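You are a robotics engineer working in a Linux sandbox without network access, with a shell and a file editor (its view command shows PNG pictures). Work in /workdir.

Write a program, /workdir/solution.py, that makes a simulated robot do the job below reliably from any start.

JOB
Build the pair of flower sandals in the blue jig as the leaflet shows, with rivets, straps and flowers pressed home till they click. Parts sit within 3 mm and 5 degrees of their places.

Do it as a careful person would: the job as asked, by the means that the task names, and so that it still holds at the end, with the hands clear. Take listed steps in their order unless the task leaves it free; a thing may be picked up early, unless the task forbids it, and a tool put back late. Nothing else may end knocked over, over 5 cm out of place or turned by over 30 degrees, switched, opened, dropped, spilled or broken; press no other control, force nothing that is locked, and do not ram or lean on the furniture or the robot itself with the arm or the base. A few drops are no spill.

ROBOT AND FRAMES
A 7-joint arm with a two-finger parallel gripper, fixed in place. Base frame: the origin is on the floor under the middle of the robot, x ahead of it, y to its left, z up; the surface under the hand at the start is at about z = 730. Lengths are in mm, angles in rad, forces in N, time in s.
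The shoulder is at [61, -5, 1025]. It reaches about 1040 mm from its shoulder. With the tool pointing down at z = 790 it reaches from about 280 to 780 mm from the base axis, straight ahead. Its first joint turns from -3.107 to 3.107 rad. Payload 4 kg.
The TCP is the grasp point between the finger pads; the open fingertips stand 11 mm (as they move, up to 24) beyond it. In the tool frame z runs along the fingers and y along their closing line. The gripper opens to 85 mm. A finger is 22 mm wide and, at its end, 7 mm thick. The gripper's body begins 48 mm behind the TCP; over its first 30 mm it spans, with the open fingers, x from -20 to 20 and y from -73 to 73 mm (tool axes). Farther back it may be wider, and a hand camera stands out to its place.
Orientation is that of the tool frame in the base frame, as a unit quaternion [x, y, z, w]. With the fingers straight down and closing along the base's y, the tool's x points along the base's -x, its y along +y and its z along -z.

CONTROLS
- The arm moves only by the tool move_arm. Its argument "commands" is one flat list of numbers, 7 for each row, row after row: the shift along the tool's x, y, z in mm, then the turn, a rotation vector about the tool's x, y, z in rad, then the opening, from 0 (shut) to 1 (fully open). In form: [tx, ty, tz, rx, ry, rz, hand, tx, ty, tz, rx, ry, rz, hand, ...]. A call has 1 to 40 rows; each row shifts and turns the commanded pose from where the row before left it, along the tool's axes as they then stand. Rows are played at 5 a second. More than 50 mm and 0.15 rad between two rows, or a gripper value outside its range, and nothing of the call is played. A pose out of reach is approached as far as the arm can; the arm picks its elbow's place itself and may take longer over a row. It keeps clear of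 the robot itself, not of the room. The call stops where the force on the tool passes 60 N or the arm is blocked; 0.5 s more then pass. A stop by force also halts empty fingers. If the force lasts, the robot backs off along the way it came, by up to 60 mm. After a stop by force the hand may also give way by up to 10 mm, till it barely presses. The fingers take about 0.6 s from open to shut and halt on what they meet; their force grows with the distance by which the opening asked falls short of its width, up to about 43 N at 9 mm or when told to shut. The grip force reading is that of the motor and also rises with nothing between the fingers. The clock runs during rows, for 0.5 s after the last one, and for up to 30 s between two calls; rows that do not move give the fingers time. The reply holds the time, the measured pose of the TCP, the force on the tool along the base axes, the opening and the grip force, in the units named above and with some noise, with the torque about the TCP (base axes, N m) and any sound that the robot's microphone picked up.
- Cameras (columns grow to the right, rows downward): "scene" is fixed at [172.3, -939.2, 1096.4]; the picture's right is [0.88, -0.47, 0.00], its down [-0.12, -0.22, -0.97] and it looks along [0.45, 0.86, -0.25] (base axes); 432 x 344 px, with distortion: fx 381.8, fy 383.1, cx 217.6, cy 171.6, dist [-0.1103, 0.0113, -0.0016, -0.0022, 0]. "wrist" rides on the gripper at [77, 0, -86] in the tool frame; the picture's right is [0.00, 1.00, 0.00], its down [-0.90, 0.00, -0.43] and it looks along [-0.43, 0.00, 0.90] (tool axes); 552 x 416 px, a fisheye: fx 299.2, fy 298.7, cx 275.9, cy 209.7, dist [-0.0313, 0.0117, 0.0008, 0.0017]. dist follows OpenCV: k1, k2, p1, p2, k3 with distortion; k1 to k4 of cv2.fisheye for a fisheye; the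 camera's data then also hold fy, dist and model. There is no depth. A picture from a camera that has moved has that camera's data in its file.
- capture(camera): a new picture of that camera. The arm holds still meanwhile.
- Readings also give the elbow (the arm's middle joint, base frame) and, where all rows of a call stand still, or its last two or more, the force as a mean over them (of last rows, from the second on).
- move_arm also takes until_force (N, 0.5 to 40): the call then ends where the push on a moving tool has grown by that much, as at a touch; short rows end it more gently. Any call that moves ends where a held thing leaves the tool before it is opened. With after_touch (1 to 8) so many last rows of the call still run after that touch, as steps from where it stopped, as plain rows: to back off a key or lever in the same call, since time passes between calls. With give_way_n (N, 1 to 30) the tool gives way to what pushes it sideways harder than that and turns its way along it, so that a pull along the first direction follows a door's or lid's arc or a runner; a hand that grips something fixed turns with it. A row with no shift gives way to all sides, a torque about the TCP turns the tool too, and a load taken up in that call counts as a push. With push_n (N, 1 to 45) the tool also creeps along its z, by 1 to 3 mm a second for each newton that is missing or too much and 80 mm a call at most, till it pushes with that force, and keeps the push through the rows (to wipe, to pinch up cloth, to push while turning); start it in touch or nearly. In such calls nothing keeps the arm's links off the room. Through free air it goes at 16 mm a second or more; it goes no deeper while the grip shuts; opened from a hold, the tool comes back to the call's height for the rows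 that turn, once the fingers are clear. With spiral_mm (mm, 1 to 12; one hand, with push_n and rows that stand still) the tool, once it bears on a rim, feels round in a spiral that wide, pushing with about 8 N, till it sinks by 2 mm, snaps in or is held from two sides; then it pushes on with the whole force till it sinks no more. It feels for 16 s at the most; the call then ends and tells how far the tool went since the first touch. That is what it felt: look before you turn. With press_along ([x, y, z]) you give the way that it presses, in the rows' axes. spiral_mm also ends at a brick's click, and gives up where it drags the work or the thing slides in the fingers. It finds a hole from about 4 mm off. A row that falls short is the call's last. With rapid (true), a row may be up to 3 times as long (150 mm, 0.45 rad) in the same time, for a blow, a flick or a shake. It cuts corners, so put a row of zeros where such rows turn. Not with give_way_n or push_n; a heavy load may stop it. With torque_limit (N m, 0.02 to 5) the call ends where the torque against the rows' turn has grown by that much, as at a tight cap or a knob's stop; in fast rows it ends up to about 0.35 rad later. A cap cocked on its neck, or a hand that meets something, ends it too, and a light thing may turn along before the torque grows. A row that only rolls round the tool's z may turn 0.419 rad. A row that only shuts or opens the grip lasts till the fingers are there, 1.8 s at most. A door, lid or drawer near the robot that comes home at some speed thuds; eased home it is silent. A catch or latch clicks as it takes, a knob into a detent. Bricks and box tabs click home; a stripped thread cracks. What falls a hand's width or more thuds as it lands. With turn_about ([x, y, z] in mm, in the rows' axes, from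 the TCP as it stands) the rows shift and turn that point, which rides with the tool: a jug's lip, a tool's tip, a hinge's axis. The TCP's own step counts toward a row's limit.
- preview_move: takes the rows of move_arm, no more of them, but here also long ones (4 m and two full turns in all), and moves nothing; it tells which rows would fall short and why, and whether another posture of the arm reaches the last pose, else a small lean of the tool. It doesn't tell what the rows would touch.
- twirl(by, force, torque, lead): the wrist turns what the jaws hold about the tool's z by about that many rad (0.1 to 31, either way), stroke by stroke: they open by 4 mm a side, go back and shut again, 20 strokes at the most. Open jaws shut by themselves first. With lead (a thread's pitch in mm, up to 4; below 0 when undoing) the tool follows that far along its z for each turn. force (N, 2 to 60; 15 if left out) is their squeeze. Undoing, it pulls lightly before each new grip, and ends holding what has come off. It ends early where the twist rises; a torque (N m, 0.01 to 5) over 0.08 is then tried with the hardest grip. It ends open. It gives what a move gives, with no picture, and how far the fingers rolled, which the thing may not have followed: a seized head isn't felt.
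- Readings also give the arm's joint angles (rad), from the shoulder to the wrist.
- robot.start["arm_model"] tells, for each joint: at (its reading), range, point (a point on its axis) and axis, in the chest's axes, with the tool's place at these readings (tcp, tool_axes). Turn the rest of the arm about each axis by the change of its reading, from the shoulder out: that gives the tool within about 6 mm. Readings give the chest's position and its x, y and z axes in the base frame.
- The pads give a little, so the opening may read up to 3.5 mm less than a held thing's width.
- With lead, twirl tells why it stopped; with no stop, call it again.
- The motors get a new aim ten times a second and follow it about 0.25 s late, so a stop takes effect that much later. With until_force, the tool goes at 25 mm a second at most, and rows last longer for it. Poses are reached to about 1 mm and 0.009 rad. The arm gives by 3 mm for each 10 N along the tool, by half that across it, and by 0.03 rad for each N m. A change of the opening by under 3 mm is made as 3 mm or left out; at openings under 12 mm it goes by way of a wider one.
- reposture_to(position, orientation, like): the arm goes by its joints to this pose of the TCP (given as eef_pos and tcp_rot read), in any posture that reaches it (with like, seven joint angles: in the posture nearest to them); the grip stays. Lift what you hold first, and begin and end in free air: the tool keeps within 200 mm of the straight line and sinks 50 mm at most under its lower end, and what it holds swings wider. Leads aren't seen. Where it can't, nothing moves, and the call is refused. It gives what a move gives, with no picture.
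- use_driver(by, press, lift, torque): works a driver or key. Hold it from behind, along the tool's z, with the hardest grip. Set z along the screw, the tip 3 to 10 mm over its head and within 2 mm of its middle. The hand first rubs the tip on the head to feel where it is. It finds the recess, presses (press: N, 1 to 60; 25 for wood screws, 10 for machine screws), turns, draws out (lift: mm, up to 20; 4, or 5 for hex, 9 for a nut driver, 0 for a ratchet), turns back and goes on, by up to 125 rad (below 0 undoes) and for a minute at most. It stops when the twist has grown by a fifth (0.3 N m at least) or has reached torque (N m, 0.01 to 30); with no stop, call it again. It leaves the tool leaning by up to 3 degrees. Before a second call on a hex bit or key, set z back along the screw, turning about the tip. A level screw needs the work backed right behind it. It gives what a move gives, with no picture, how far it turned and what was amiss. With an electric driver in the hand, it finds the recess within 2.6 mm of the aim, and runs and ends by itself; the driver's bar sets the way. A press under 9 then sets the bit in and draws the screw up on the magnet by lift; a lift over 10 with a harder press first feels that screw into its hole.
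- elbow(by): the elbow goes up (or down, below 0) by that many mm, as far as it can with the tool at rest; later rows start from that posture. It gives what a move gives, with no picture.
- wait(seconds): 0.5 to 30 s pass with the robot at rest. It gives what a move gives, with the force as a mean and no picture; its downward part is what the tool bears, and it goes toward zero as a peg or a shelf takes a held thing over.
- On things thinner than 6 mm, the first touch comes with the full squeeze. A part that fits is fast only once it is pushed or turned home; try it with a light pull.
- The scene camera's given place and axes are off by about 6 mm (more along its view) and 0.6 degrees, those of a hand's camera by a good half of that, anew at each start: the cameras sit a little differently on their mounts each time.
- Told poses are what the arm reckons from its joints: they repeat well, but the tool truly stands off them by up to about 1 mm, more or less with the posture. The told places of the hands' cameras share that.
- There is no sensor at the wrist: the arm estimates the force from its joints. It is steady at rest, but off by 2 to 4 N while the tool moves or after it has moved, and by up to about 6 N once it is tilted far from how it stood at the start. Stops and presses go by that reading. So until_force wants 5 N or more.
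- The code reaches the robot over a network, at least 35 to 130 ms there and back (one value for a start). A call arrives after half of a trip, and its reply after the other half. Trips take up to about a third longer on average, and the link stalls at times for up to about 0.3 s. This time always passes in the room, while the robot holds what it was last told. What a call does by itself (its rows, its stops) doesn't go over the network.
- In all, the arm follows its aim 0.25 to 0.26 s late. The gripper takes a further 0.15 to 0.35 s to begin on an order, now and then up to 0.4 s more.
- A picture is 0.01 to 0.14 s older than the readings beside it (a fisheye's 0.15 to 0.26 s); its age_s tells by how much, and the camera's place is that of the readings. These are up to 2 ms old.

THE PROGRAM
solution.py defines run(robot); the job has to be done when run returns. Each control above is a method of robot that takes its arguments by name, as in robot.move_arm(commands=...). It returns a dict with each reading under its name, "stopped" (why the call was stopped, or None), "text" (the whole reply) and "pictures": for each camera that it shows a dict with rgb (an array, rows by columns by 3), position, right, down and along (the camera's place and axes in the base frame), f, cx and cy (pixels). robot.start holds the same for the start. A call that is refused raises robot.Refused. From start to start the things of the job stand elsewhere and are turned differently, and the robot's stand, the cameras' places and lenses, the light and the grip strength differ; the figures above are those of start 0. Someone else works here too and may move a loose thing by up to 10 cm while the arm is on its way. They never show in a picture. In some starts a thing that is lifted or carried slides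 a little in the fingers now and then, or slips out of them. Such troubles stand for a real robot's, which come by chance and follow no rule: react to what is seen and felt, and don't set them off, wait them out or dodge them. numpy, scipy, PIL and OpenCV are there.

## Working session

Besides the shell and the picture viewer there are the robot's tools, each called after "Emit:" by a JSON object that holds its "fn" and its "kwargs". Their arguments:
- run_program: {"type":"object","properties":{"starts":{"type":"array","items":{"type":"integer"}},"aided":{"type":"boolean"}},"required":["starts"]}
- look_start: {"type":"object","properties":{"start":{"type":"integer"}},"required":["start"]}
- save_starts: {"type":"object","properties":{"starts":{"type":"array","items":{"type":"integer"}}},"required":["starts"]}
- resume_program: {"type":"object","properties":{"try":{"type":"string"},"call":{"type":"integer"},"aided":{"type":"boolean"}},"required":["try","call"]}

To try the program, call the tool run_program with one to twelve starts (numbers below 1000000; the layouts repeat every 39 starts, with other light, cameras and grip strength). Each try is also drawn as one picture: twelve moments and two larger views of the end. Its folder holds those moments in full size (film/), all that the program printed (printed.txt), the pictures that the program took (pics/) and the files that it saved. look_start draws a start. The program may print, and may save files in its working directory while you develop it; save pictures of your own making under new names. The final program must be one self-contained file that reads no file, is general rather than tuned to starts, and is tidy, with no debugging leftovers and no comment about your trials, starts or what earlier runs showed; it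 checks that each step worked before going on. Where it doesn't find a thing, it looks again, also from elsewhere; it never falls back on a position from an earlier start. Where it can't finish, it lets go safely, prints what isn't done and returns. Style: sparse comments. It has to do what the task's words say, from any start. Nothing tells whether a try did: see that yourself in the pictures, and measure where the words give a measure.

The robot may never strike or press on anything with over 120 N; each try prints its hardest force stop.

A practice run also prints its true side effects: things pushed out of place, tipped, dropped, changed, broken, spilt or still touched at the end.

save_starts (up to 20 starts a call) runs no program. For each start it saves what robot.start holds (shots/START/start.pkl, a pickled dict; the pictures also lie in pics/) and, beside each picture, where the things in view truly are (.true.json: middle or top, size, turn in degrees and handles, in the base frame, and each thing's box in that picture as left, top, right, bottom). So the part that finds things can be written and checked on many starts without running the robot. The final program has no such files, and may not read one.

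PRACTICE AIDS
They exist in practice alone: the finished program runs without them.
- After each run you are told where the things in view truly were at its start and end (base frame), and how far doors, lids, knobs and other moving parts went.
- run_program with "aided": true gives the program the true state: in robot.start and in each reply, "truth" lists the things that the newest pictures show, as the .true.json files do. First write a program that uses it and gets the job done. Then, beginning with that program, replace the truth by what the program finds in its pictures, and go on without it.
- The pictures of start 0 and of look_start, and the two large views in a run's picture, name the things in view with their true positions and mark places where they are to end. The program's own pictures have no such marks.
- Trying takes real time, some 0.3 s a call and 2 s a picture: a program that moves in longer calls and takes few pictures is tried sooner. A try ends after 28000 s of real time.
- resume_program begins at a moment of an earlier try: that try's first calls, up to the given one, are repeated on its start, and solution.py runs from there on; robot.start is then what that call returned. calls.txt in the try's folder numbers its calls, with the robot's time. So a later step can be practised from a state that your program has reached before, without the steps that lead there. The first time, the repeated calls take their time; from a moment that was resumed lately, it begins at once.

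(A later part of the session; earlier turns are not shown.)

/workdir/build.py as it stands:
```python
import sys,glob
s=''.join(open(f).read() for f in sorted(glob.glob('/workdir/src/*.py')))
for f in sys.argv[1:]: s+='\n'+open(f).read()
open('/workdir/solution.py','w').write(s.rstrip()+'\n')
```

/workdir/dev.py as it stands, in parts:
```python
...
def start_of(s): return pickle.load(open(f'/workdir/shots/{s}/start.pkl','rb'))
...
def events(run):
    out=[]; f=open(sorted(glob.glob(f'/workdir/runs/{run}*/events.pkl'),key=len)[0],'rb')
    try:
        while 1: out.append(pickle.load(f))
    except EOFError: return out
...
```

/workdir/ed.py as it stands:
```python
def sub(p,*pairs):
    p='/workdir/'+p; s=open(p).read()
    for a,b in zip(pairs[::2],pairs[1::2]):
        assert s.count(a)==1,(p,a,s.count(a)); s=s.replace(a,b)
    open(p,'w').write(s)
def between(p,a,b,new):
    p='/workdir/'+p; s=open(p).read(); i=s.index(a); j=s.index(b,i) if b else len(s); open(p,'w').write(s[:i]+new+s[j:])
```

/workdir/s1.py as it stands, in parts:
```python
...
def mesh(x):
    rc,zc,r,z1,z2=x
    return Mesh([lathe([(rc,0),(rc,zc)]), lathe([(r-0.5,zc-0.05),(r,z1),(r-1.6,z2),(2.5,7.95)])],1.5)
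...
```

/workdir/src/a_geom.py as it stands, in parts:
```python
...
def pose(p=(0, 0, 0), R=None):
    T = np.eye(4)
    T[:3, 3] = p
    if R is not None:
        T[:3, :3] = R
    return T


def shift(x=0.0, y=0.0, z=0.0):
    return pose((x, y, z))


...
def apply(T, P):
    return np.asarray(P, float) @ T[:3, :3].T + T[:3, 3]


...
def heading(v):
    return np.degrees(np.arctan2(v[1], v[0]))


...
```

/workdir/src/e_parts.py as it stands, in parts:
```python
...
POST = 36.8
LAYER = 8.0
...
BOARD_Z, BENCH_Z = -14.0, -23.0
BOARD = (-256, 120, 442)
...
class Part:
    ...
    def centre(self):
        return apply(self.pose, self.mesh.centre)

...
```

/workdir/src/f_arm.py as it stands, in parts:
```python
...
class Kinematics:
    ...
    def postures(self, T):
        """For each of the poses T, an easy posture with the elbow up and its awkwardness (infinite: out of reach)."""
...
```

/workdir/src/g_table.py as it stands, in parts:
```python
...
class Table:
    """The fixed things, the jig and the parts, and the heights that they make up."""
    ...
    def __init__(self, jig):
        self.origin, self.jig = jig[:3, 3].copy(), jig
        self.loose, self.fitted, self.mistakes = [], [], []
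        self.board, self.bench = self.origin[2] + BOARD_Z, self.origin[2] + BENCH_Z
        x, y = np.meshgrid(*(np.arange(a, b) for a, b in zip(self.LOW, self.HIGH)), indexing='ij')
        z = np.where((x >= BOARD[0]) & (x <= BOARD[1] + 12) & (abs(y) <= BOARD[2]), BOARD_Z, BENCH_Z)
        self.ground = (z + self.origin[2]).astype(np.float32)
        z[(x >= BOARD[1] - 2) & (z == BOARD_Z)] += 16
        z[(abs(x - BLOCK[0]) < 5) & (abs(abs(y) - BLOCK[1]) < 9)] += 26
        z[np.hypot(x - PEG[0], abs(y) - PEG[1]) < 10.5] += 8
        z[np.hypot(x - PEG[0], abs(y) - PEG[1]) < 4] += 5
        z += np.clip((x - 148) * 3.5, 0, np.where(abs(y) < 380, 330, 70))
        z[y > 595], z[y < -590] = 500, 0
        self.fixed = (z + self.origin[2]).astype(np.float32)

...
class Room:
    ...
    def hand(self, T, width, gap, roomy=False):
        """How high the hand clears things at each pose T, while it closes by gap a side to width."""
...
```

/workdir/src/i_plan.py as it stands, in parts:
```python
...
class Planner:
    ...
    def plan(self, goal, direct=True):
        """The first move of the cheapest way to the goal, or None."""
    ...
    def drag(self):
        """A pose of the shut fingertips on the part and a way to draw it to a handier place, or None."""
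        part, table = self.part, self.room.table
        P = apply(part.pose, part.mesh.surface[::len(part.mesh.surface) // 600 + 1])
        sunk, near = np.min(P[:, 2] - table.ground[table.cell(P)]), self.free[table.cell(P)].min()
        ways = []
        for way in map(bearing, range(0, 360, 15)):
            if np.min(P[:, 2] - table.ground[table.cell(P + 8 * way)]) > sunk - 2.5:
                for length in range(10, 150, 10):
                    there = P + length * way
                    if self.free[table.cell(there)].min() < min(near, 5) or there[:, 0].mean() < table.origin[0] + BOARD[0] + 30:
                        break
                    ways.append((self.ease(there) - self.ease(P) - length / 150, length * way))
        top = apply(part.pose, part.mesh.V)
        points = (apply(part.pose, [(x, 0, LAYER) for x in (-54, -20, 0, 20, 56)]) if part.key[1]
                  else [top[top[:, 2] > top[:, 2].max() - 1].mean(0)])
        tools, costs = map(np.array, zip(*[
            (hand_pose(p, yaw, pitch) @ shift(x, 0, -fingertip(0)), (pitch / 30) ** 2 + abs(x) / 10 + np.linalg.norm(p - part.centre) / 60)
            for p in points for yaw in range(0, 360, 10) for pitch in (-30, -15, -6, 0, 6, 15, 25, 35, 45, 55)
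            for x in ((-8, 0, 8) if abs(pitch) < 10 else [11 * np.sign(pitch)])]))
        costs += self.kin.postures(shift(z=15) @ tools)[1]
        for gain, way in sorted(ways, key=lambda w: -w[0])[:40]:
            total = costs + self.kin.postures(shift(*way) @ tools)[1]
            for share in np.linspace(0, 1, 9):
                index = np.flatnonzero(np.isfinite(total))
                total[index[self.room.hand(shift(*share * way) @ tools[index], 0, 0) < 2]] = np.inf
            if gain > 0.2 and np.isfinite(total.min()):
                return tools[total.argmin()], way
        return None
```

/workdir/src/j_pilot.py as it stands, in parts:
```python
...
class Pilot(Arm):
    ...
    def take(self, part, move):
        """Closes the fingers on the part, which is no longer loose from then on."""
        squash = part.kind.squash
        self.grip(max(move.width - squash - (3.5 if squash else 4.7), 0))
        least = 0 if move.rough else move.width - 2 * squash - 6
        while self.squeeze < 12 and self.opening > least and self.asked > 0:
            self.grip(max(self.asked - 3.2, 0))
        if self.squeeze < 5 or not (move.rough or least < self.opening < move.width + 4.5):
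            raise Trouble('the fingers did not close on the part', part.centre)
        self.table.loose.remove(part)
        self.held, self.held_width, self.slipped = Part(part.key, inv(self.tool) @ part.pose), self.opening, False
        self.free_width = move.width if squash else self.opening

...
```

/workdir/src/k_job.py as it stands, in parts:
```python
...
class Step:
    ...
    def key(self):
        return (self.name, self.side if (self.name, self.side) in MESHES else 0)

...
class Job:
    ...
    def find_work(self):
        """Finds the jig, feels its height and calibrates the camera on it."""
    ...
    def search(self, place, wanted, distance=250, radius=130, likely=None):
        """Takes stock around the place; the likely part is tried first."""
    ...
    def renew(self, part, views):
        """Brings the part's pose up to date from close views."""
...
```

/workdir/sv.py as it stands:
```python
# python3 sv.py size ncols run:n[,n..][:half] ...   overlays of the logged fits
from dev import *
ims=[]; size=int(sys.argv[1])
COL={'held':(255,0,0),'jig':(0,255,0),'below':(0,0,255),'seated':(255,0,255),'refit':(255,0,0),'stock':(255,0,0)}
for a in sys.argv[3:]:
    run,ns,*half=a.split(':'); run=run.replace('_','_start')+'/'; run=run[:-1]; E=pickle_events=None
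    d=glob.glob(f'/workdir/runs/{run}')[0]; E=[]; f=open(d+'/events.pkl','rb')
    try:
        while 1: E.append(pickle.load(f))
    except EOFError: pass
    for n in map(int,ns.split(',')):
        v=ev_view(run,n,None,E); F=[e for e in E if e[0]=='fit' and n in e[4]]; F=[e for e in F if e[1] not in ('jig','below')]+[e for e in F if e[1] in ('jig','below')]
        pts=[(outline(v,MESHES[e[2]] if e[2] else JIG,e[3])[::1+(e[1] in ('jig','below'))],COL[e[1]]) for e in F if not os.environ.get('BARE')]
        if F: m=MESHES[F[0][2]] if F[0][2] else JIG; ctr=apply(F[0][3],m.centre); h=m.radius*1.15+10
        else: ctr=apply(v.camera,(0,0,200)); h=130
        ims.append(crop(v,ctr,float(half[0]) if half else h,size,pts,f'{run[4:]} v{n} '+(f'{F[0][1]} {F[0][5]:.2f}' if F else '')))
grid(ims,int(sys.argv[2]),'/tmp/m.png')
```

```bash
cd /workdir && cat >> dev.py <<'E'

def table_of(run,k=-1):
    S=[e for e in events(run) if e[0]=='state'][k]; _,_,origin,jig,loose,fitted,built,mount,error=S
    t=Table(shift(*origin)); t.jig=jig; t.loose=[Part(k,T,0.8) for k,T in loose]; t.fitted=[Part(k,T) for k,T in fitted]
    return t,{k:t.fitted[i] for k,i in built.items()}
def hs(T): return '%s yaw %.0f pitch %.0f' % (T[:3, 3], heading(T[:3, 0]), np.degrees(np.arcsin(T[2, 0])))
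E
cat > t17.py <<'E'
from dev import *
t,built=table_of('026_start18'); kin=Kinematics(start_of(18))
print(t.origin,kin.shoulder,kin.upper,kin.fore,kin.hand)
part=[p for p in t.loose if p.name=='rivet'][0]; part.pose=shift(831.6,-97,t.board)
P=Planner(kin,t,part); G=P.grasps
tools=part.pose@G.poses
pitch=np.degrees(np.arcsin(tools[:,2,0])); yaw=np.array([heading(T[:3,0]) for T in tools])
c=kin.postures(tools)[1]; c2=kin.postures(shift(z=30)@tools)[1]; cl=P.room.hand(tools,G.widths,4)
for i in np.flatnonzero((np.abs(yaw)<1)&(tools[:,2,2]<-.3)&(pitch>-1)): print(hs(tools[i]),'%.1f %.1f clear %.1f poor %.1f'%(c[i],c2[i],cl[i],G.poor[i]))
print(P.drag())
E
python3 t17.py; python3 sv.py 380 3 026_18:59,63,73:50
```

```text
[719.86  54.72 752.99] [  60.1    0.1 1024.8] 420.73158693221035 314.40499655163603 309.50015186413566
[811.13 -97.   754.06] yaw 0 pitch 60 0.0 0.0 clear -6.3 poor 0.6
[812.06 -97.   753.52] yaw 0 pitch 60 0.0 0.0 clear -6.8 poor 0.1
[813.   -97.   752.97] yaw 0 pitch 60 0.0 0.0 clear -7.4 poor 0.0
[813.94 -97.   752.43] yaw 0 pitch 60 0.0 0.0 clear -9.6 poor 0.0
[814.88 -97.   751.89] yaw 0 pitch 60 0.0 0.0 clear -10.2 poor 0.0
[815.82 -97.   751.35] yaw 0 pitch 60 0.0 0.0 clear -10.7 poor 0.0
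[809.13 -97.   750.59] yaw 0 pitch 60 0.0 0.0 clear -9.7 poor 0.8
[810.06 -97.   750.05] yaw 0 pitch 60 0.0 0.0 clear -10.3 poor 0.3
[811.   -97.   749.51] yaw 0 pitch 60 0.0 0.0 clear -10.8 poor 0.2
[811.94 -97.   748.97] yaw 0 pitch 60 0.0 0.0 clear -11.4 poor 0.2
[812.88 -97.   748.43] yaw 0 pitch 60 0.0 0.0 clear -11.9 poor 0.2
[813.82 -97.   747.88] yaw 0 pitch 60 0.0 0.0 clear -14.2 poor 0.2
[813.13 -97.   757.52] yaw 0 pitch 60 0.0 0.0 clear -2.8 poor 0.8
[814.06 -97.   756.98] yaw 0 pitch 60 0.0 0.0 clear -5.1 poor 0.3
[815.   -97.   756.44] yaw 0 pitch 60 0.0 0.0 clear -5.6 poor 0.2
[815.94 -97.   755.9 ] yaw 0 pitch 60 0.0 0.0 clear -10.9 poor 0.2
[816.88 -97.   755.35] yaw 0 pitch 60 0.0 0.0 clear -11.5 poor 0.2
[817.82 -97.   754.81] yaw 0 pitch 60 0.0 0.0 clear -12.0 poor 0.2
[807.13 -97.   747.13] yaw 0 pitch 60 0.0 0.0 clear -13.2 poor 1.5
[808.06 -97.   746.59] yaw 0 pitch 60 0.0 0.0 clear -13.8 poor 0.9
[809.   -97.   746.05] yaw 0 pitch 60 0.0 0.0 clear -14.3 poor 0.7
[809.94 -97.   745.5 ] yaw 0 pitch 60 0.0 0.0 clear -14.8 poor 0.7
[810.88 -97.   744.96] yaw 0 pitch 60 0.0 0.0 clear -15.4 poor 0.7
[811.82 -97.   744.42] yaw 0 pitch 60 0.0 0.0 clear -15.9 poor 0.7
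[815.13 -97.   760.99] yaw 0 pitch 60 0.0 0.0 clear -1.1 poor 1.2
[816.06 -97.   760.44] yaw 0 pitch 60 0.0 0.0 clear -6.4 poor 0.8
[817.  -97.  759.9] yaw 0 pitch 60 0.0 0.0 clear -6.9 poor 0.7
[817.94 -97.   759.36] yaw 0 pitch 60 0.0 0.0 clear -7.5 poor 0.7
[818.88 -97.   758.82] yaw 0 pitch 60 0.0 0.0 clear -12.8 poor 0.7
[819.82 -97.   758.28] yaw 0 pitch 60 0.0 0.0 clear -13.3 poor 0.7
[814.52 -97.   759.32] yaw 0 pitch 45 0.4 0.4 clear -4.6 poor 0.9
[815.28 -97.   758.55] yaw 0 pitch 45 0.4 0.4 clear -5.4 poor 0.4
[816.05 -97.   757.78] yaw 0 pitch 45 0.4 0.4 clear -10.0 poor 0.1
[816.82 -97.   757.02] yaw 0 pitch 45 0.4 0.4 clear -10.8 poor 0.0
[817.58 -97.   756.25] yaw 0 pitch 45 0.4 0.4 clear -11.6 poor 0.0
[818.35 -97.   755.49] yaw 0 pitch 45 0.4 0.4 clear -12.3 poor 0.0
[819.12 -97.   754.72] yaw 0 pitch 45 0.4 0.4 clear -13.1 poor 0.0
[811.69 -97.   756.49] yaw 0 pitch 45 0.4 0.4 clear -7.0 poor 1.0
[812.46 -97.   755.72] yaw 0 pitch 45 0.4 0.4 clear -8.2 poor 0.5
[813.22 -97.   754.96] yaw 0 pitch 45 0.4 0.4 clear -9.0 poor 0.2
[813.99 -97.   754.19] yaw 0 pitch 45 0.4 0.4 clear -9.7 poor 0.2
[814.75 -97.   753.42] yaw 0 pitch 45 0.4 0.4 clear -10.5 poor 0.2
[815.52 -97.   752.66] yaw 0 pitch 45 0.4 0.4 clear -11.3 poor 0.2
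[816.29 -97.   751.89] yaw 0 pitch 45 0.4 0.4 clear -15.9 poor 0.2
[817.35 -97.   762.15] yaw 0 pitch 45 0.4 0.4 clear -5.7 poor 1.0
[818.11 -97.   761.38] yaw 0 pitch 45 0.4 0.4 clear -6.4 poor 0.5
[818.88 -97.   760.61] yaw 0 pitch 45 0.4 0.4 clear -7.2 poor 0.2
[819.65 -97.   759.85] yaw 0 pitch 45 0.4 0.4 clear -11.9 poor 0.2
[820.41 -97.   759.08] yaw 0 pitch 45 0.4 0.4 clear -12.6 poor 0.2
[821.18 -97.   758.32] yaw 0 pitch 45 0.4 0.4 clear -13.4 poor 0.2
[821.94 -97.   757.55] yaw 0 pitch 45 0.4 0.4 clear -14.2 poor 0.2
[808.86 -97.   753.66] yaw 0 pitch 45 0.4 0.4 clear -9.8 poor 1.6
[809.63 -97.   752.89] yaw 0 pitch 45 0.4 0.4 clear -10.6 poor 1.1
[810.39 -97.   752.13] yaw 0 pitch 45 0.4 0.4 clear -11.4 poor 0.8
[811.16 -97.   751.36] yaw 0 pitch 45 0.4 0.4 clear -12.1 poor 0.6
[811.93 -97.   750.6 ] yaw 0 pitch 45 0.4 0.4 clear -13.3 poor 0.6
[812.69 -97.   749.83] yaw 0 pitch 45 0.4 0.4 clear -14.1 poor 0.6
[813.46 -97.   749.06] yaw 0 pitch 45 0.4 0.4 clear -14.9 poor 0.6
[820.18 -97.   764.97] yaw 0 pitch 45 0.4 0.4 clear -6.7 poor 1.5
[820.94 -97.   764.21] yaw 0 pitch 45 0.4 0.4 clear -7.5 poor 1.0
[821.71 -97.   763.44] yaw 0 pitch 45 0.4 0.4 clear -8.3 poor 0.7
[822.47 -97.   762.68] yaw 0 pitch 45 0.4 0.4 clear -9.0 poor 0.6
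[823.24 -97.   761.91] yaw 0 pitch 45 0.4 0.4 clear -9.8 poor 0.6
[824.01 -97.   761.14] yaw 0 pitch 45 0.4 0.4 clear -14.5 poor 0.6
[824.77 -97.   760.38] yaw 0 pitch 45 0.4 0.4 clear -15.2 poor 0.6
[819.37 -97.   763.42] yaw 0 pitch 30 0.0 0.0 clear -6.5 poor 1.0
[819.91 -97.   762.49] yaw 0 pitch 30 0.0 0.0 clear -10.2 poor 0.5
[820.45 -97.   761.55] yaw 0 pitch 30 0.0 0.0 clear -11.2 poor 0.2
[820.99 -97.   760.61] yaw 0 pitch 30 0.0 0.0 clear -12.1 poor 0.0
[821.53 -97.   759.67] yaw 0 pitch 30 0.0 0.0 clear -13.0 poor 0.0
[822.08 -97.   758.73] yaw 0 pitch 30 0.0 0.0 clear -14.0 poor 0.0
[822.62 -97.   757.79] yaw 0 pitch 30 0.0 0.0 clear -14.9 poor 0.0
[815.9  -97.   761.42] yaw 0 pitch 30 0.0 0.0 clear -8.5 poor 1.1
[816.44 -97.   760.49] yaw 0 pitch 30 0.0 0.0 clear -9.5 poor 0.7
[816.99 -97.   759.55] yaw 0 pitch 30 0.0 0.0 clear -10.4 poor 0.4
[817.53 -97.   758.61] yaw 0 pitch 30 0.0 0.0 clear -11.4 poor 0.2
[818.07 -97.   757.67] yaw 0 pitch 30 0.0 0.0 clear -12.3 poor 0.2
[818.61 -97.   756.73] yaw 0 pitch 30 0.0 0.0 clear -13.2 poor 0.2
[819.15 -97.   755.79] yaw 0 pitch 30 0.0 0.0 clear -14.2 poor 0.2
[822.83 -97.   765.42] yaw 0 pitch 30 0.0 0.0 clear -7.3 poor 1.1
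[823.37 -97.   764.49] yaw 0 pitch 30 0.0 0.0 clear -8.2 poor 0.7
[823.91 -97.   763.55] yaw 0 pitch 30 0.0 0.0 clear -9.2 poor 0.4
[824.46 -97.   762.61] yaw 0 pitch 30 0.0 0.0 clear -10.1 poor 0.2
[825.   -97.   761.67] yaw 0 pitch 30 0.0 0.0 clear -13.8 poor 0.2
[825.54 -97.   760.73] yaw 0 pitch 30 0.0 0.0 clear -14.7 poor 0.2
[826.08 -97.   759.79] yaw 0 pitch 30 0.0 0.0 clear -15.7 poor 0.2
[812.44 -97.   759.42] yaw 0 pitch 30 0.0 0.0 clear -5.5 poor 1.6
[812.98 -97.   758.49] yaw 0 pitch 30 0.0 0.0 clear -6.5 poor 1.2
[813.52 -97.   757.55] yaw 0 pitch 30 0.0 0.0 clear -7.4 poor 0.8
[814.06 -97.   756.61] yaw 0 pitch 30 0.0 0.0 clear -8.4 poor 0.7
[814.61 -97.   755.67] yaw 0 pitch 30 0.0 0.0 clear -9.3 poor 0.6
[815.15 -97.   754.73] yaw 0 pitch 30 0.0 0.0 clear -15.2 poor 0.6
[815.69 -97.   753.79] yaw 0 pitch 30 0.0 0.0 clear -16.2 poor 0.6
[826.3  -97.   767.42] yaw 0 pitch 30 0.0 0.0 clear -8.0 poor 1.6
[826.84 -97.   766.49] yaw 0 pitch 30 0.0 0.0 clear -9.0 poor 1.2
[827.38 -97.   765.55] yaw 0 pitch 30 0.0 0.0 clear -9.9 poor 0.8
[827.92 -97.   764.61] yaw 0 pitch 30 0.0 0.0 clear -10.9 poor 0.7
[828.46 -97.   763.67] yaw 0 pitch 30 0.0 0.0 clear -11.8 poor 0.6
[829.   -97.   762.73] yaw 0 pitch 30 0.0 0.0 clear -12.7 poor 0.6
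[829.55 -97.   761.79] yaw 0 pitch 30 0.0 0.0 clear -16.4 poor 0.6
[825.25 -97.   765.95] yaw 0 pitch 15 0.0 0.0 clear -17.3 poor 1.0
[825.53 -97.   764.9 ] yaw 0 pitch 15 0.0 0.0 clear -18.4 poor 0.6
[825.81 -97.   763.86] yaw 0 pitch 15 0.0 0.0 clear -19.4 poor 0.3
[826.09 -97.   762.81] yaw 0 pitch 15 0.0 0.0 clear -24.0 poor 0.1
[826.37 -97.   761.76] yaw 0 pitch 15 0.0 0.0 clear -25.0 poor 0.0
[826.65 -97.   760.72] yaw 0 pitch 15 0.0 0.0 clear -26.0 poor 0.0
[826.93 -97.   759.67] yaw 0 pitch 15 0.0 0.0 clear -27.1 poor 0.0
[821.38 -97.   764.91] yaw 0 pitch 15 0.0 0.0 clear -10.1 poor 1.2
[821.66 -97.   763.87] yaw 0 pitch 15 0.0 0.0 clear -11.1 poor 0.7
[821.94 -97.   762.82] yaw 0 pitch 15 0.0 0.0 clear -12.2 poor 0.4
[822.22 -97.   761.77] yaw 0 pitch 15 0.0 0.0 clear -13.2 poor 0.2
[822.5  -97.   760.73] yaw 0 pitch 15 0.0 0.0 clear -14.3 poor 0.2
[822.78 -97.   759.68] yaw 0 pitch 15 0.0 0.0 clear -15.3 poor 0.2
[823.06 -97.   758.63] yaw 0 pitch 15 0.0 0.0 clear -17.6 poor 0.2
[829.11 -97.   766.98] yaw 0 pitch 15 0.0 0.0 clear -30.3 poor 1.2
[829.39 -97.   765.94] yaw 0 pitch 15 0.0 0.0 clear -31.3 poor 0.7
[829.67 -97.   764.89] yaw 0 pitch 15 0.0 0.0 clear -32.4 poor 0.4
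[829.95 -97.   763.84] yaw 0 pitch 15 0.0 0.0 clear -33.4 poor 0.2
[830.23 -97.   762.8 ] yaw 0 pitch 15 0.0 0.0 clear -38.0 poor 0.2
[830.51 -97.   761.75] yaw 0 pitch 15 0.0 0.0 clear -39.0 poor 0.2
[830.79 -97.   760.71] yaw 0 pitch 15 0.0 0.0 clear -40.1 poor 0.2
[817.52 -97.   763.88] yaw 0 pitch 15 0.0 0.0 clear -0.8 poor 1.6
[817.8  -97.   762.83] yaw 0 pitch 15 0.0 0.0 clear -1.8 poor 1.2
[818.08 -97.   761.79] yaw 0 pitch 15 0.0 0.0 clear -2.9 poor 0.9
[818.36 -97.   760.74] yaw 0 pitch 15 0.0 0.0 clear -3.9 poor 0.7
[818.64 -97.   759.69] yaw 0 pitch 15 0.0 0.0 clear -5.0 poor 0.6
[818.92 -97.   758.65] yaw 0 pitch 15 0.0 0.0 clear -6.0 poor 0.6
[819.2 -97.  757.6] yaw 0 pitch 15 0.0 0.0 clear -7.1 poor 0.6
[832.97 -97.   768.02] yaw 0 pitch 15 0.0 0.0 clear -43.2 poor 1.6
[833.25 -97.   766.97] yaw 0 pitch 15 0.0 0.0 clear -44.3 poor 1.2
[833.53 -97.   765.93] yaw 0 pitch 15 0.0 0.0 clear -45.3 poor 0.9
[833.81 -97.   764.88] yaw 0 pitch 15 0.0 0.0 clear -46.4 poor 0.7
[834.1  -97.   763.83] yaw 0 pitch 15 0.0 0.0 clear -50.9 poor 0.6
[834.38 -97.   762.79] yaw 0 pitch 15 0.0 0.0 clear -52.0 poor 0.6
[834.66 -97.   761.74] yaw 0 pitch 15 0.0 0.0 clear -53.0 poor 0.6
[831.6  -97.   766.64] yaw 0 pitch 0 inf inf clear -144.8 poor 0.8
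[831.6  -97.   765.55] yaw 0 pitch 0 inf inf clear -145.9 poor 0.5
[831.6  -97.   764.47] yaw 0 pitch 0 inf inf clear -147.0 poor 0.3
[831.6  -97.   763.39] yaw 0 pitch 0 inf inf clear -148.1 poor 0.0
[831.6 -97.  762.3] yaw 0 pitch 0 inf inf clear -149.2 poor 0.0
[831.6  -97.   761.22] yaw 0 pitch 0 inf inf clear -150.3 poor 0.0
[831.6  -97.   760.14] yaw 0 pitch 0 inf inf clear -151.3 poor 0.0
[827.6  -97.   766.64] yaw 0 pitch 0 inf inf clear -130.8 poor 0.9
[827.6  -97.   765.55] yaw 0 pitch 0 inf inf clear -131.9 poor 0.7
[827.6  -97.   764.47] yaw 0 pitch 0 inf inf clear -133.0 poor 0.4
[827.6  -97.   763.39] yaw 0 pitch 0 inf inf clear -134.1 poor 0.2
[827.6 -97.  762.3] yaw 0 pitch 0 inf inf clear -135.2 poor 0.2
[827.6  -97.   761.22] yaw 0 pitch 0 inf inf clear -136.3 poor 0.2
[827.6  -97.   760.14] yaw 0 pitch 0 inf inf clear -137.3 poor 0.2
[835.6  -97.   766.64] yaw 0 pitch 0 inf inf clear -158.8 poor 0.9
[835.6  -97.   765.55] yaw 0 pitch 0 inf inf clear -159.9 poor 0.7
[835.6  -97.   764.47] yaw 0 pitch 0 inf inf clear -161.0 poor 0.4
[835.6  -97.   763.39] yaw 0 pitch 0 inf inf clear -162.1 poor 0.2
[835.6 -97.  762.3] yaw 0 pitch 0 inf inf clear -163.2 poor 0.2
[835.6  -97.   761.22] yaw 0 pitch 0 inf inf clear -164.3 poor 0.2
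[835.6  -97.   760.14] yaw 0 pitch 0 inf inf clear -165.3 poor 0.2
[823.6  -97.   766.64] yaw 0 pitch 0 inf inf clear -116.8 poor 1.4
[823.6  -97.   765.55] yaw 0 pitch 0 inf inf clear -117.9 poor 1.1
[823.6  -97.   764.47] yaw 0 pitch 0 inf inf clear -119.0 poor 0.9
[823.6  -97.   763.39] yaw 0 pitch 0 inf inf clear -120.1 poor 0.7
[823.6 -97.  762.3] yaw 0 pitch 0 inf inf clear -121.2 poor 0.6
[823.6  -97.   761.22] yaw 0 pitch 0 inf inf clear -122.3 poor 0.6
[823.6  -97.   760.14] yaw 0 pitch 0 inf inf clear -123.3 poor 0.6
[839.6  -97.   766.64] yaw 0 pitch 0 inf inf clear -172.8 poor 1.4
[839.6  -97.   765.55] yaw 0 pitch 0 inf inf clear -173.9 poor 1.1
[839.6  -97.   764.47] yaw 0 pitch 0 inf inf clear -175.0 poor 0.9
[839.6  -97.   763.39] yaw 0 pitch 0 inf inf clear -176.1 poor 0.7
[839.6 -97.  762.3] yaw 0 pitch 0 inf inf clear -177.2 poor 0.6
[839.6  -97.   761.22] yaw 0 pitch 0 inf inf clear -178.3 poor 0.6
[839.6  -97.   760.14] yaw 0 pitch 0 inf inf clear -179.3 poor 0.6
[831.6  -97.   766.64] yaw -0 pitch 0 inf inf clear -144.8 poor 0.8
[831.6  -97.   765.55] yaw -0 pitch 0 inf inf clear -145.9 poor 0.5
[831.6  -97.   764.47] yaw -0 pitch 0 inf inf clear -147.0 poor 0.3
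[831.6  -97.   763.39] yaw -0 pitch 0 inf inf clear -148.1 poor 0.0
[831.6 -97.  762.3] yaw -0 pitch 0 inf inf clear -149.2 poor 0.0
[831.6  -97.   761.22] yaw -0 pitch 0 inf inf clear -150.3 poor 0.0
[831.6  -97.   760.14] yaw -0 pitch 0 inf inf clear -151.3 poor 0.0
[835.6  -97.   766.64] yaw -0 pitch 0 inf inf clear -158.8 poor 0.9
[835.6  -97.   765.55] yaw -0 pitch 0 inf inf clear -159.9 poor 0.7
[835.6  -97.   764.47] yaw -0 pitch 0 inf inf clear -161.0 poor 0.4
[835.6  -97.   763.39] yaw -0 pitch 0 inf inf clear -162.1 poor 0.2
[835.6 -97.  762.3] yaw -0 pitch 0 inf inf clear -163.2 poor 0.2
[835.6  -97.   761.22] yaw -0 pitch 0 inf inf clear -164.3 poor 0.2
[835.6  -97.   760.14] yaw -0 pitch 0 inf inf clear -165.3 poor 0.2
[827.6  -97.   766.64] yaw -0 pitch 0 inf inf clear -130.8 poor 0.9
[827.6  -97.   765.55] yaw -0 pitch 0 inf inf clear -131.9 poor 0.7
[827.6  -97.   764.47] yaw -0 pitch 0 inf inf clear -133.0 poor 0.4
[827.6  -97.   763.39] yaw -0 pitch 0 inf inf clear -134.1 poor 0.2
[827.6 -97.  762.3] yaw -0 pitch 0 inf inf clear -135.2 poor 0.2
[827.6  -97.   761.22] yaw -0 pitch 0 inf inf clear -136.3 poor 0.2
[827.6  -97.   760.14] yaw -0 pitch 0 inf inf clear -137.3 poor 0.2
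[839.6  -97.   766.64] yaw -0 pitch 0 inf inf clear -172.8 poor 1.4
[839.6  -97.   765.55] yaw -0 pitch 0 inf inf clear -173.9 poor 1.1
[839.6  -97.   764.47] yaw -0 pitch 0 inf inf clear -175.0 poor 0.9
[839.6  -97.   763.39] yaw -0 pitch 0 inf inf clear -176.1 poor 0.7
[839.6 -97.  762.3] yaw -0 pitch 0 inf inf clear -177.2 poor 0.6
[839.6  -97.   761.22] yaw -0 pitch 0 inf inf clear -178.3 poor 0.6
[839.6  -97.   760.14] yaw -0 pitch 0 inf inf clear -179.3 poor 0.6
[823.6  -97.   766.64] yaw -0 pitch 0 inf inf clear -116.8 poor 1.4
[823.6  -97.   765.55] yaw -0 pitch 0 inf inf clear -117.9 poor 1.1
[823.6  -97.   764.47] yaw -0 pitch 0 inf inf clear -119.0 poor 0.9
[823.6  -97.   763.39] yaw -0 pitch 0 inf inf clear -120.1 poor 0.7
[823.6 -97.  762.3] yaw -0 pitch 0 inf inf clear -121.2 poor 0.6
[823.6  -97.   761.22] yaw -0 pitch 0 inf inf clear -122.3 poor 0.6
[823.6  -97.   760.14] yaw -0 pitch 0 inf inf clear -123.3 poor 0.6
[825.25 -97.   765.95] yaw -0 pitch 15 0.0 0.0 clear -17.3 poor 1.0
[825.53 -97.   764.9 ] yaw -0 pitch 15 0.0 0.0 clear -18.4 poor 0.6
[825.81 -97.   763.86] yaw -0 pitch 15 0.0 0.0 clear -19.4 poor 0.3
[826.09 -97.   762.81] yaw -0 pitch 15 0.0 0.0 clear -24.0 poor 0.1
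[826.37 -97.   761.76] yaw -0 pitch 15 0.0 0.0 clear -25.0 poor 0.0
[826.65 -97.   760.72] yaw -0 pitch 15 0.0 0.0 clear -26.0 poor 0.0
[826.93 -97.   759.67] yaw -0 pitch 15 0.0 0.0 clear -27.1 poor 0.0
[829.11 -97.   766.98] yaw -0 pitch 15 0.0 0.0 clear -30.3 poor 1.2
[829.39 -97.   765.94] yaw -0 pitch 15 0.0 0.0 clear -31.3 poor 0.7
[829.67 -97.   764.89] yaw -0 pitch 15 0.0 0.0 clear -32.4 poor 0.4
[829.95 -97.   763.84] yaw -0 pitch 15 0.0 0.0 clear -33.4 poor 0.2
[830.23 -97.   762.8 ] yaw -0 pitch 15 0.0 0.0 clear -38.0 poor 0.2
[830.51 -97.   761.75] yaw -0 pitch 15 0.0 0.0 clear -39.0 poor 0.2
[830.79 -97.   760.71] yaw -0 pitch 15 0.0 0.0 clear -40.1 poor 0.2
[821.38 -97.   764.91] yaw -0 pitch 15 0.0 0.0 clear -10.1 poor 1.2
[821.66 -97.   763.87] yaw -0 pitch 15 0.0 0.0 clear -11.1 poor 0.7
[821.94 -97.   762.82] yaw -0 pitch 15 0.0 0.0 clear -12.2 poor 0.4
[822.22 -97.   761.77] yaw -0 pitch 15 0.0 0.0 clear -13.2 poor 0.2
[822.5  -97.   760.73] yaw -0 pitch 15 0.0 0.0 clear -14.3 poor 0.2
[822.78 -97.   759.68] yaw -0 pitch 15 0.0 0.0 clear -15.3 poor 0.2
[823.06 -97.   758.63] yaw -0 pitch 15 0.0 0.0 clear -17.6 poor 0.2
[832.97 -97.   768.02] yaw -0 pitch 15 0.0 0.0 clear -43.2 poor 1.6
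[833.25 -97.   766.97] yaw -0 pitch 15 0.0 0.0 clear -44.3 poor 1.2
[833.53 -97.   765.93] yaw -0 pitch 15 0.0 0.0 clear -45.3 poor 0.9
[833.81 -97.   764.88] yaw -0 pitch 15 0.0 0.0 clear -46.4 poor 0.7
[834.1  -97.   763.83] yaw -0 pitch 15 0.0 0.0 clear -50.9 poor 0.6
[834.38 -97.   762.79] yaw -0 pitch 15 0.0 0.0 clear -52.0 poor 0.6
[834.66 -97.   761.74] yaw -0 pitch 15 0.0 0.0 clear -53.0 poor 0.6
[817.52 -97.   763.88] yaw -0 pitch 15 0.0 0.0 clear -0.8 poor 1.6
[817.8  -97.   762.83] yaw -0 pitch 15 0.0 0.0 clear -1.8 poor 1.2
[818.08 -97.   761.79] yaw -0 pitch 15 0.0 0.0 clear -2.9 poor 0.9
[818.36 -97.   760.74] yaw -0 pitch 15 0.0 0.0 clear -3.9 poor 0.7
[818.64 -97.   759.69] yaw -0 pitch 15 0.0 0.0 clear -5.0 poor 0.6
[818.92 -97.   758.65] yaw -0 pitch 15 0.0 0.0 clear -6.0 poor 0.6
[819.2 -97.  757.6] yaw -0 pitch 15 0.0 0.0 clear -7.1 poor 0.6
[819.37 -97.   763.42] yaw -0 pitch 30 0.0 0.0 clear -6.5 poor 1.0
[819.91 -97.   762.49] yaw -0 pitch 30 0.0 0.0 clear -10.2 poor 0.5
[820.45 -97.   761.55] yaw -0 pitch 30 0.0 0.0 clear -11.2 poor 0.2
[820.99 -97.   760.61] yaw -0 pitch 30 0.0 0.0 clear -12.1 poor 0.0
[821.53 -97.   759.67] yaw -0 pitch 30 0.0 0.0 clear -13.0 poor 0.0
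[822.08 -97.   758.73] yaw -0 pitch 30 0.0 0.0 clear -14.0 poor 0.0
[822.62 -97.   757.79] yaw -0 pitch 30 0.0 0.0 clear -14.9 poor 0.0
[822.83 -97.   765.42] yaw -0 pitch 30 0.0 0.0 clear -7.3 poor 1.1
[823.37 -97.   764.49] yaw -0 pitch 30 0.0 0.0 clear -8.2 poor 0.7
[823.91 -97.   763.55] yaw -0 pitch 30 0.0 0.0 clear -9.2 poor 0.4
[824.46 -97.   762.61] yaw -0 pitch 30 0.0 0.0 clear -10.1 poor 0.2
[825.   -97.   761.67] yaw -0 pitch 30 0.0 0.0 clear -13.8 poor 0.2
[825.54 -97.   760.73] yaw -0 pitch 30 0.0 0.0 clear -14.7 poor 0.2
[826.08 -97.   759.79] yaw -0 pitch 30 0.0 0.0 clear -15.7 poor 0.2
[815.9  -97.   761.42] yaw -0 pitch 30 0.0 0.0 clear -8.5 poor 1.1
[816.44 -97.   760.49] yaw -0 pitch 30 0.0 0.0 clear -9.5 poor 0.7
[816.99 -97.   759.55] yaw -0 pitch 30 0.0 0.0 clear -10.4 poor 0.4
[817.53 -97.   758.61] yaw -0 pitch 30 0.0 0.0 clear -11.4 poor 0.2
[818.07 -97.   757.67] yaw -0 pitch 30 0.0 0.0 clear -12.3 poor 0.2
[818.61 -97.   756.73] yaw -0 pitch 30 0.0 0.0 clear -13.2 poor 0.2
[819.15 -97.   755.79] yaw -0 pitch 30 0.0 0.0 clear -14.2 poor 0.2
[826.3  -97.   767.42] yaw -0 pitch 30 0.0 0.0 clear -8.0 poor 1.6
[826.84 -97.   766.49] yaw -0 pitch 30 0.0 0.0 clear -9.0 poor 1.2
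[827.38 -97.   765.55] yaw -0 pitch 30 0.0 0.0 clear -9.9 poor 0.8
[827.92 -97.   764.61] yaw -0 pitch 30 0.0 0.0 clear -10.9 poor 0.7
[828.46 -97.   763.67] yaw -0 pitch 30 0.0 0.0 clear -11.8 poor 0.6
[829.   -97.   762.73] yaw -0 pitch 30 0.0 0.0 clear -12.7 poor 0.6
[829.55 -97.   761.79] yaw -0 pitch 30 0.0 0.0 clear -16.4 poor 0.6
[812.44 -97.   759.42] yaw -0 pitch 30 0.0 0.0 clear -5.5 poor 1.6
[812.98 -97.   758.49] yaw -0 pitch 30 0.0 0.0 clear -6.5 poor 1.2
[813.52 -97.   757.55] yaw -0 pitch 30 0.0 0.0 clear -7.4 poor 0.8
[814.06 -97.   756.61] yaw -0 pitch 30 0.0 0.0 clear -8.4 poor 0.7
[814.61 -97.   755.67] yaw -0 pitch 30 0.0 0.0 clear -9.3 poor 0.6
[815.15 -97.   754.73] yaw -0 pitch 30 0.0 0.0 clear -15.2 poor 0.6
[815.69 -97.   753.79] yaw -0 pitch 30 0.0 0.0 clear -16.2 poor 0.6
[814.52 -97.   759.32] yaw -0 pitch 45 0.4 0.4 clear -4.6 poor 0.9
[815.28 -97.   758.55] yaw -0 pitch 45 0.4 0.4 clear -5.4 poor 0.4
[816.05 -97.   757.78] yaw -0 pitch 45 0.4 0.4 clear -10.0 poor 0.1
[816.82 -97.   757.02] yaw -0 pitch 45 0.4 0.4 clear -10.8 poor 0.0
[817.58 -97.   756.25] yaw -0 pitch 45 0.4 0.4 clear -11.6 poor 0.0
[818.35 -97.   755.49] yaw -0 pitch 45 0.4 0.4 clear -12.3 poor 0.0
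[819.12 -97.   754.72] yaw -0 pitch 45 0.4 0.4 clear -13.1 poor 0.0
[817.35 -97.   762.15] yaw -0 pitch 45 0.4 0.4 clear -5.7 poor 1.0
[818.11 -97.   761.38] yaw -0 pitch 45 0.4 0.4 clear -6.4 poor 0.5
[818.88 -97.   760.61] yaw -0 pitch 45 0.4 0.4 clear -7.2 poor 0.2
[819.65 -97.   759.85] yaw -0 pitch 45 0.4 0.4 clear -11.9 poor 0.2
[820.41 -97.   759.08] yaw -0 pitch 45 0.4 0.4 clear -12.6 poor 0.2
[821.18 -97.   758.32] yaw -0 pitch 45 0.4 0.4 clear -13.4 poor 0.2
[821.94 -97.   757.55] yaw -0 pitch 45 0.4 0.4 clear -14.2 poor 0.2
[811.69 -97.   756.49] yaw -0 pitch 45 0.4 0.4 clear -7.0 poor 1.0
[812.46 -97.   755.72] yaw -0 pitch 45 0.4 0.4 clear -8.2 poor 0.5
[813.22 -97.   754.96] yaw -0 pitch 45 0.4 0.4 clear -9.0 poor 0.2
[813.99 -97.   754.19] yaw -0 pitch 45 0.4 0.4 clear -9.7 poor 0.2
[814.75 -97.   753.42] yaw -0 pitch 45 0.4 0.4 clear -10.5 poor 0.2
[815.52 -97.   752.66] yaw -0 pitch 45 0.4 0.4 clear -11.3 poor 0.2
[816.29 -97.   751.89] yaw -0 pitch 45 0.4 0.4 clear -15.9 poor 0.2
[820.18 -97.   764.97] yaw -0 pitch 45 0.4 0.4 clear -6.7 poor 1.5
[820.94 -97.   764.21] yaw -0 pitch 45 0.4 0.4 clear -7.5 poor 1.0
[821.71 -97.   763.44] yaw -0 pitch 45 0.4 0.4 clear -8.3 poor 0.7
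[822.47 -97.   762.68] yaw -0 pitch 45 0.4 0.4 clear -9.0 poor 0.6
[823.24 -97.   761.91] yaw -0 pitch 45 0.4 0.4 clear -9.8 poor 0.6
[824.01 -97.   761.14] yaw -0 pitch 45 0.4 0.4 clear -14.5 poor 0.6
[824.77 -97.   760.38] yaw -0 pitch 45 0.4 0.4 clear -15.2 poor 0.6
[808.86 -97.   753.66] yaw -0 pitch 45 0.4 0.4 clear -9.8 poor 1.6
[809.63 -97.   752.89] yaw -0 pitch 45 0.4 0.4 clear -10.6 poor 1.1
[810.39 -97.   752.13] yaw -0 pitch 45 0.4 0.4 clear -11.4 poor 0.8
[811.16 -97.   751.36] yaw -0 pitch 45 0.4 0.4 clear -12.1 poor 0.6
[811.93 -97.   750.6 ] yaw -0 pitch 45 0.4 0.4 clear -13.3 poor 0.6
[812.69 -97.   749.83] yaw -0 pitch 45 0.4 0.4 clear -14.1 poor 0.6
[813.46 -97.   749.06] yaw -0 pitch 45 0.4 0.4 clear -14.9 poor 0.6
[811.13 -97.   754.06] yaw -0 pitch 60 0.0 0.0 clear -6.3 poor 0.6
[812.06 -97.   753.52] yaw -0 pitch 60 0.0 0.0 clear -6.8 poor 0.1
[813.   -97.   752.97] yaw -0 pitch 60 0.0 0.0 clear -7.4 poor 0.0
[813.94 -97.   752.43] yaw -0 pitch 60 0.0 0.0 clear -9.6 poor 0.0
[814.88 -97.   751.89] yaw -0 pitch 60 0.0 0.0 clear -10.2 poor 0.0
[815.82 -97.   751.35] yaw -0 pitch 60 0.0 0.0 clear -10.7 poor 0.0
[813.13 -97.   757.52] yaw -0 pitch 60 0.0 0.0 clear -2.8 poor 0.8
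[814.06 -97.   756.98] yaw -0 pitch 60 0.0 0.0 clear -5.1 poor 0.3
[815.   -97.   756.44] yaw -0 pitch 60 0.0 0.0 clear -5.6 poor 0.2
[815.94 -97.   755.9 ] yaw -0 pitch 60 0.0 0.0 clear -10.9 poor 0.2
[816.88 -97.   755.35] yaw -0 pitch 60 0.0 0.0 clear -11.5 poor 0.2
[817.82 -97.   754.81] yaw -0 pitch 60 0.0 0.0 clear -12.0 poor 0.2
[809.13 -97.   750.59] yaw -0 pitch 60 0.0 0.0 clear -9.7 poor 0.8
[810.06 -97.   750.05] yaw -0 pitch 60 0.0 0.0 clear -10.3 poor 0.3
[811.   -97.   749.51] yaw -0 pitch 60 0.0 0.0 clear -10.8 poor 0.2
[811.94 -97.   748.97] yaw -0 pitch 60 0.0 0.0 clear -11.4 poor 0.2
[812.88 -97.   748.43] yaw -0 pitch 60 0.0 0.0 clear -11.9 poor 0.2
[813.82 -97.   747.88] yaw -0 pitch 60 0.0 0.0 clear -14.2 poor 0.2
[815.13 -97.   760.99] yaw -0 pitch 60 0.0 0.0 clear -1.1 poor 1.2
[816.06 -97.   760.44] yaw -0 pitch 60 0.0 0.0 clear -6.4 poor 0.8
[817.  -97.  759.9] yaw -0 pitch 60 0.0 0.0 clear -6.9 poor 0.7
[817.94 -97.   759.36] yaw -0 pitch 60 0.0 0.0 clear -7.5 poor 0.7
[818.88 -97.   758.82] yaw -0 pitch 60 0.0 0.0 clear -12.8 poor 0.7
[819.82 -97.   758.28] yaw -0 pitch 60 0.0 0.0 clear -13.3 poor 0.7
[807.13 -97.   747.13] yaw -0 pitch 60 0.0 0.0 clear -13.2 poor 1.5
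[808.06 -97.   746.59] yaw -0 pitch 60 0.0 0.0 clear -13.8 poor 0.9
[809.   -97.   746.05] yaw -0 pitch 60 0.0 0.0 clear -14.3 poor 0.7
[809.94 -97.   745.5 ] yaw -0 pitch 60 0.0 0.0 clear -14.8 poor 0.7
[810.88 -97.   744.96] yaw -0 pitch 60 0.0 0.0 clear -15.4 poor 0.7
[811.82 -97.   744.42] yaw -0 pitch 60 0.0 0.0 clear -15.9 poor 0.7
None
```

View /tmp/m.png

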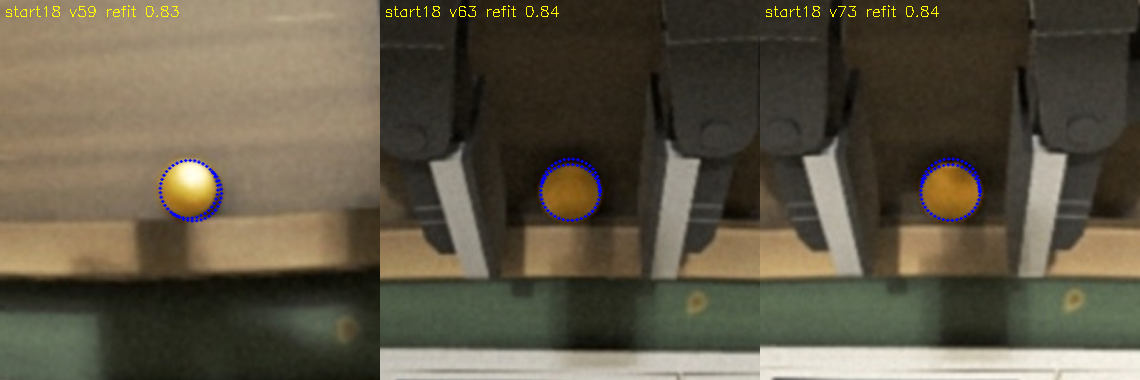

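```bash
cd /workdir && python3 - <<'E'
from ed import *
sub('src/g_table.py',"z[(x >= BOARD[1] - 2) & (z == BOARD_Z)] += 16","z[(x >= BOARD[1] - 1) & (z == BOARD_Z)] += 16")
sub('src/i_plan.py',"for length in range(10, 150, 10):","for length in np.arange(10, 30 + 1.7 * part.mesh.radius, 10):",
"for pitch in (-30, -15, -6, 0, 6, 15, 25, 35, 45, 55)\n","for pitch in (-30, -15, -6, 0, 6, 15, 25, 35, 45, 55, 62)\n",
"@ tools[index], 0, 0) < 2]]","@ tools[index], 0, 0) < 1.5]]")
sub('src/j_pilot.py',"least = 0 if move.rough else","least = 1.5 if move.rough else",
"if self.squeeze < 5 or not (move.rough or least < self.opening < move.width + 4.5):","if self.squeeze < 5 or not least < self.opening < (self.OPEN if move.rough else move.width + 4.5):")
E
cat > t17.py <<'E'
from dev import *
t,built=table_of('026_start18'); kin=Kinematics(start_of(18))
part=[p for p in t.loose if p.name=='rivet'][0]
for x in (832.6,831.6,829,826,823,820,816,812):
    part.pose=shift(x,-97,t.board); P=Planner(kin,t,part); m=P.plan(built['footbed',-1].pose@shift(POST,0,8)); d=P.drag()
    print(x,m and (hs(part.pose@m.grasp),m.final),'| drag',d and (hs(d[0]),d[1]))
E
python3 t17.py; grep -A3 "pick ('rivet" runs/026_start53/log.txt | grep -v "lower" | cut -c1-150
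```

```text
832.6 None | drag None
831.6 None | drag ('[815.57 -97.   767.67] yaw 0 pitch 62', array([-40.,   0.,   0.]))
829 None | drag ('[819.81 -97.   771.44] yaw 0 pitch 45', array([-40.,   0.,   0.]))
826 ('[819.65 -97.   765.95] yaw 0 pitch 15', False) | drag ('[ 818.96 -102.91  771.44] yaw 40 pitch 45', array([-40.,   0.,   0.]))
823 ('[820.51 -97.   766.98] yaw -0 pitch 15', True) | drag ('[822.94 -96.84 773.09] yaw -70 pitch 25', array([-40.,   0.,   0.]))
820 ('[817.79 -97.   765.94] yaw -0 pitch 15', True) | drag ('[819.91 -96.85 773.09] yaw -60 pitch 25', array([-40.,   0.,   0.]))
816 ('[813.79 -97.   765.94] yaw -0 pitch 15', True) | drag ('[820.41 -97.   772.72] yaw 0 pitch 15', array([-40.,   0.,   0.]))
812 ('[810.09 -95.9  765.94] yaw -30 pitch 15', True) | drag ('[801.54 -97.   769.73] yaw 0 pitch 6', array([-40.,   0.,   0.]))
 397 c324  pick ('rivet', 0) final [504.9  -9.7 763.4] yaw -0 pitch 0 w16 g8 -> [631.7  51.4 806.2] yaw -1 pitch 0
 406 c330   refit v68 ('rivet', 0) 0.86 [503.7 -10.7 738.8] y1.7 t0.0 moved [-1.4 -1.   0.9] [-0.1  0.4  1.7] TRUE [0.3 0.7 0.2] yaw 0 tilt 0/0
 410 c333   grip 16.1 of 15.9 f29 off [-1.5  0.3 -0.6] [-0.2 -0.   0. ]
--
 437 c361  pick ('rivet', 0) final [ 555.4 -106.7  763.5] yaw 0 pitch 1 w16 g8 -> [635.3 -41.7 806.3] yaw -1 pitch 0
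 444 c367   refit v72 ('rivet', 0) 0.86 [ 550.6 -107.6  739.4] y3.1 t0.0 moved [-1.4 -0.8  1.6] [0.  1.4 3.1] TRUE [ 0.4  0.6 -0.4] yaw 0 tilt 0/0
 447 c370   grip 15.6 of 15.9 f25 off [-1.   0.3 -0.6] [-0.2 -0.4  0.4]
--
 469 c391  pick ('rivet', 0) final [774.6  26.6 764. ] yaw 180 pitch -1 w16 g8 -> [713.4  50.6 803.2] yaw -1 pitch 0
 485 c397   refit v76 ('rivet', 0) 0.88 [782.8  26.4 738.5] y-0.7 t0.0 moved [-0.  -0.3  1. ] [-0.1  0.5 -0.7] TRUE [-0.8  0.6  0.5] yaw 0 tilt 0/0
 489 c400   grip 16.1 of 15.9 f22 off [ 0.3 -0.2  0.3] [ 0.5 -0.   0.2]
--
 515 c420  pick ('rivet', 0) final [ 592.8 -144.5  763.6] yaw 60 pitch 1 w16 g8 -> [705.4 -42.5 802. ] yaw -1 pitch 0
 523 c426   refit v80 ('rivet', 0) 0.80 [ 592.1 -144.7  738.5] y0.5 t0.0 moved [-1.1 -0.6  0.4] [-0.9  0.9  0.5] TRUE [-0.1  0.7  0.5] yaw 0 tilt 0/0
 527 c429   grip 16.1 of 15.9 f26 off [ 0.4  0.5 -0.6] [-0.  -0.2  0. ]
```

```bash
cd /workdir && python3 - <<'E'
from ed import *
sub('src/i_plan.py',"""        top = apply(part.pose, part.mesh.V)
        points = (apply(part.pose, [(x, 0, LAYER) for x in (-54, -20, 0, 20, 56)]) if part.key[1]
                  else [top[top[:, 2] > top[:, 2].max() - 1].mean(0)])
""","""        top = apply(part.pose, part.mesh.V)
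        top = top[top[:, 2] > top[:, 2].max() - 1]
        points = (apply(part.pose, [(x, 0, LAYER) for x in (-54, -20, 0, 20, 56)]) if part.key[1]
                  else [top.mean(0), (top.mean(0) + top[top[:, 0].argmin()]) / 2])
""","np.linalg.norm(p - part.centre) / 60)","np.linalg.norm((p - part.centre)[:2]) / (60 if part.key[1] else 1))")
E
python3 t17.py | head -3; python3 mkres.py 026_start18 326; cat > xp.py <<'E'
def custom(robot):
    job = Job(robot); job.find_work(); job.search(np.array([832, -97, 743.]), ('rivet', 0))
    for _ in range(1):
        part = min((p for p in job.table.loose if p.name == 'rivet'), key=lambda p: -p.centre[0])
        job.renew(part, job.search(part.centre, part.key, 200, 90))
        job.drag(part, *Planner(job.arm.kin, job.table, part).drag())
E
python3 build.py dbg.py xp.py
```

```text
832.6 None | drag ('[816.75 -97.   769.32] yaw 0 pitch 55', array([-40.,   0.,   0.]))
831.6 None | drag ('[815.57 -97.   767.67] yaw 0 pitch 62', array([-40.,   0.,   0.]))
829 None | drag ('[819.81 -97.   771.44] yaw 0 pitch 45', array([-40.,   0.,   0.]))
state at call 326 fitted 11
```

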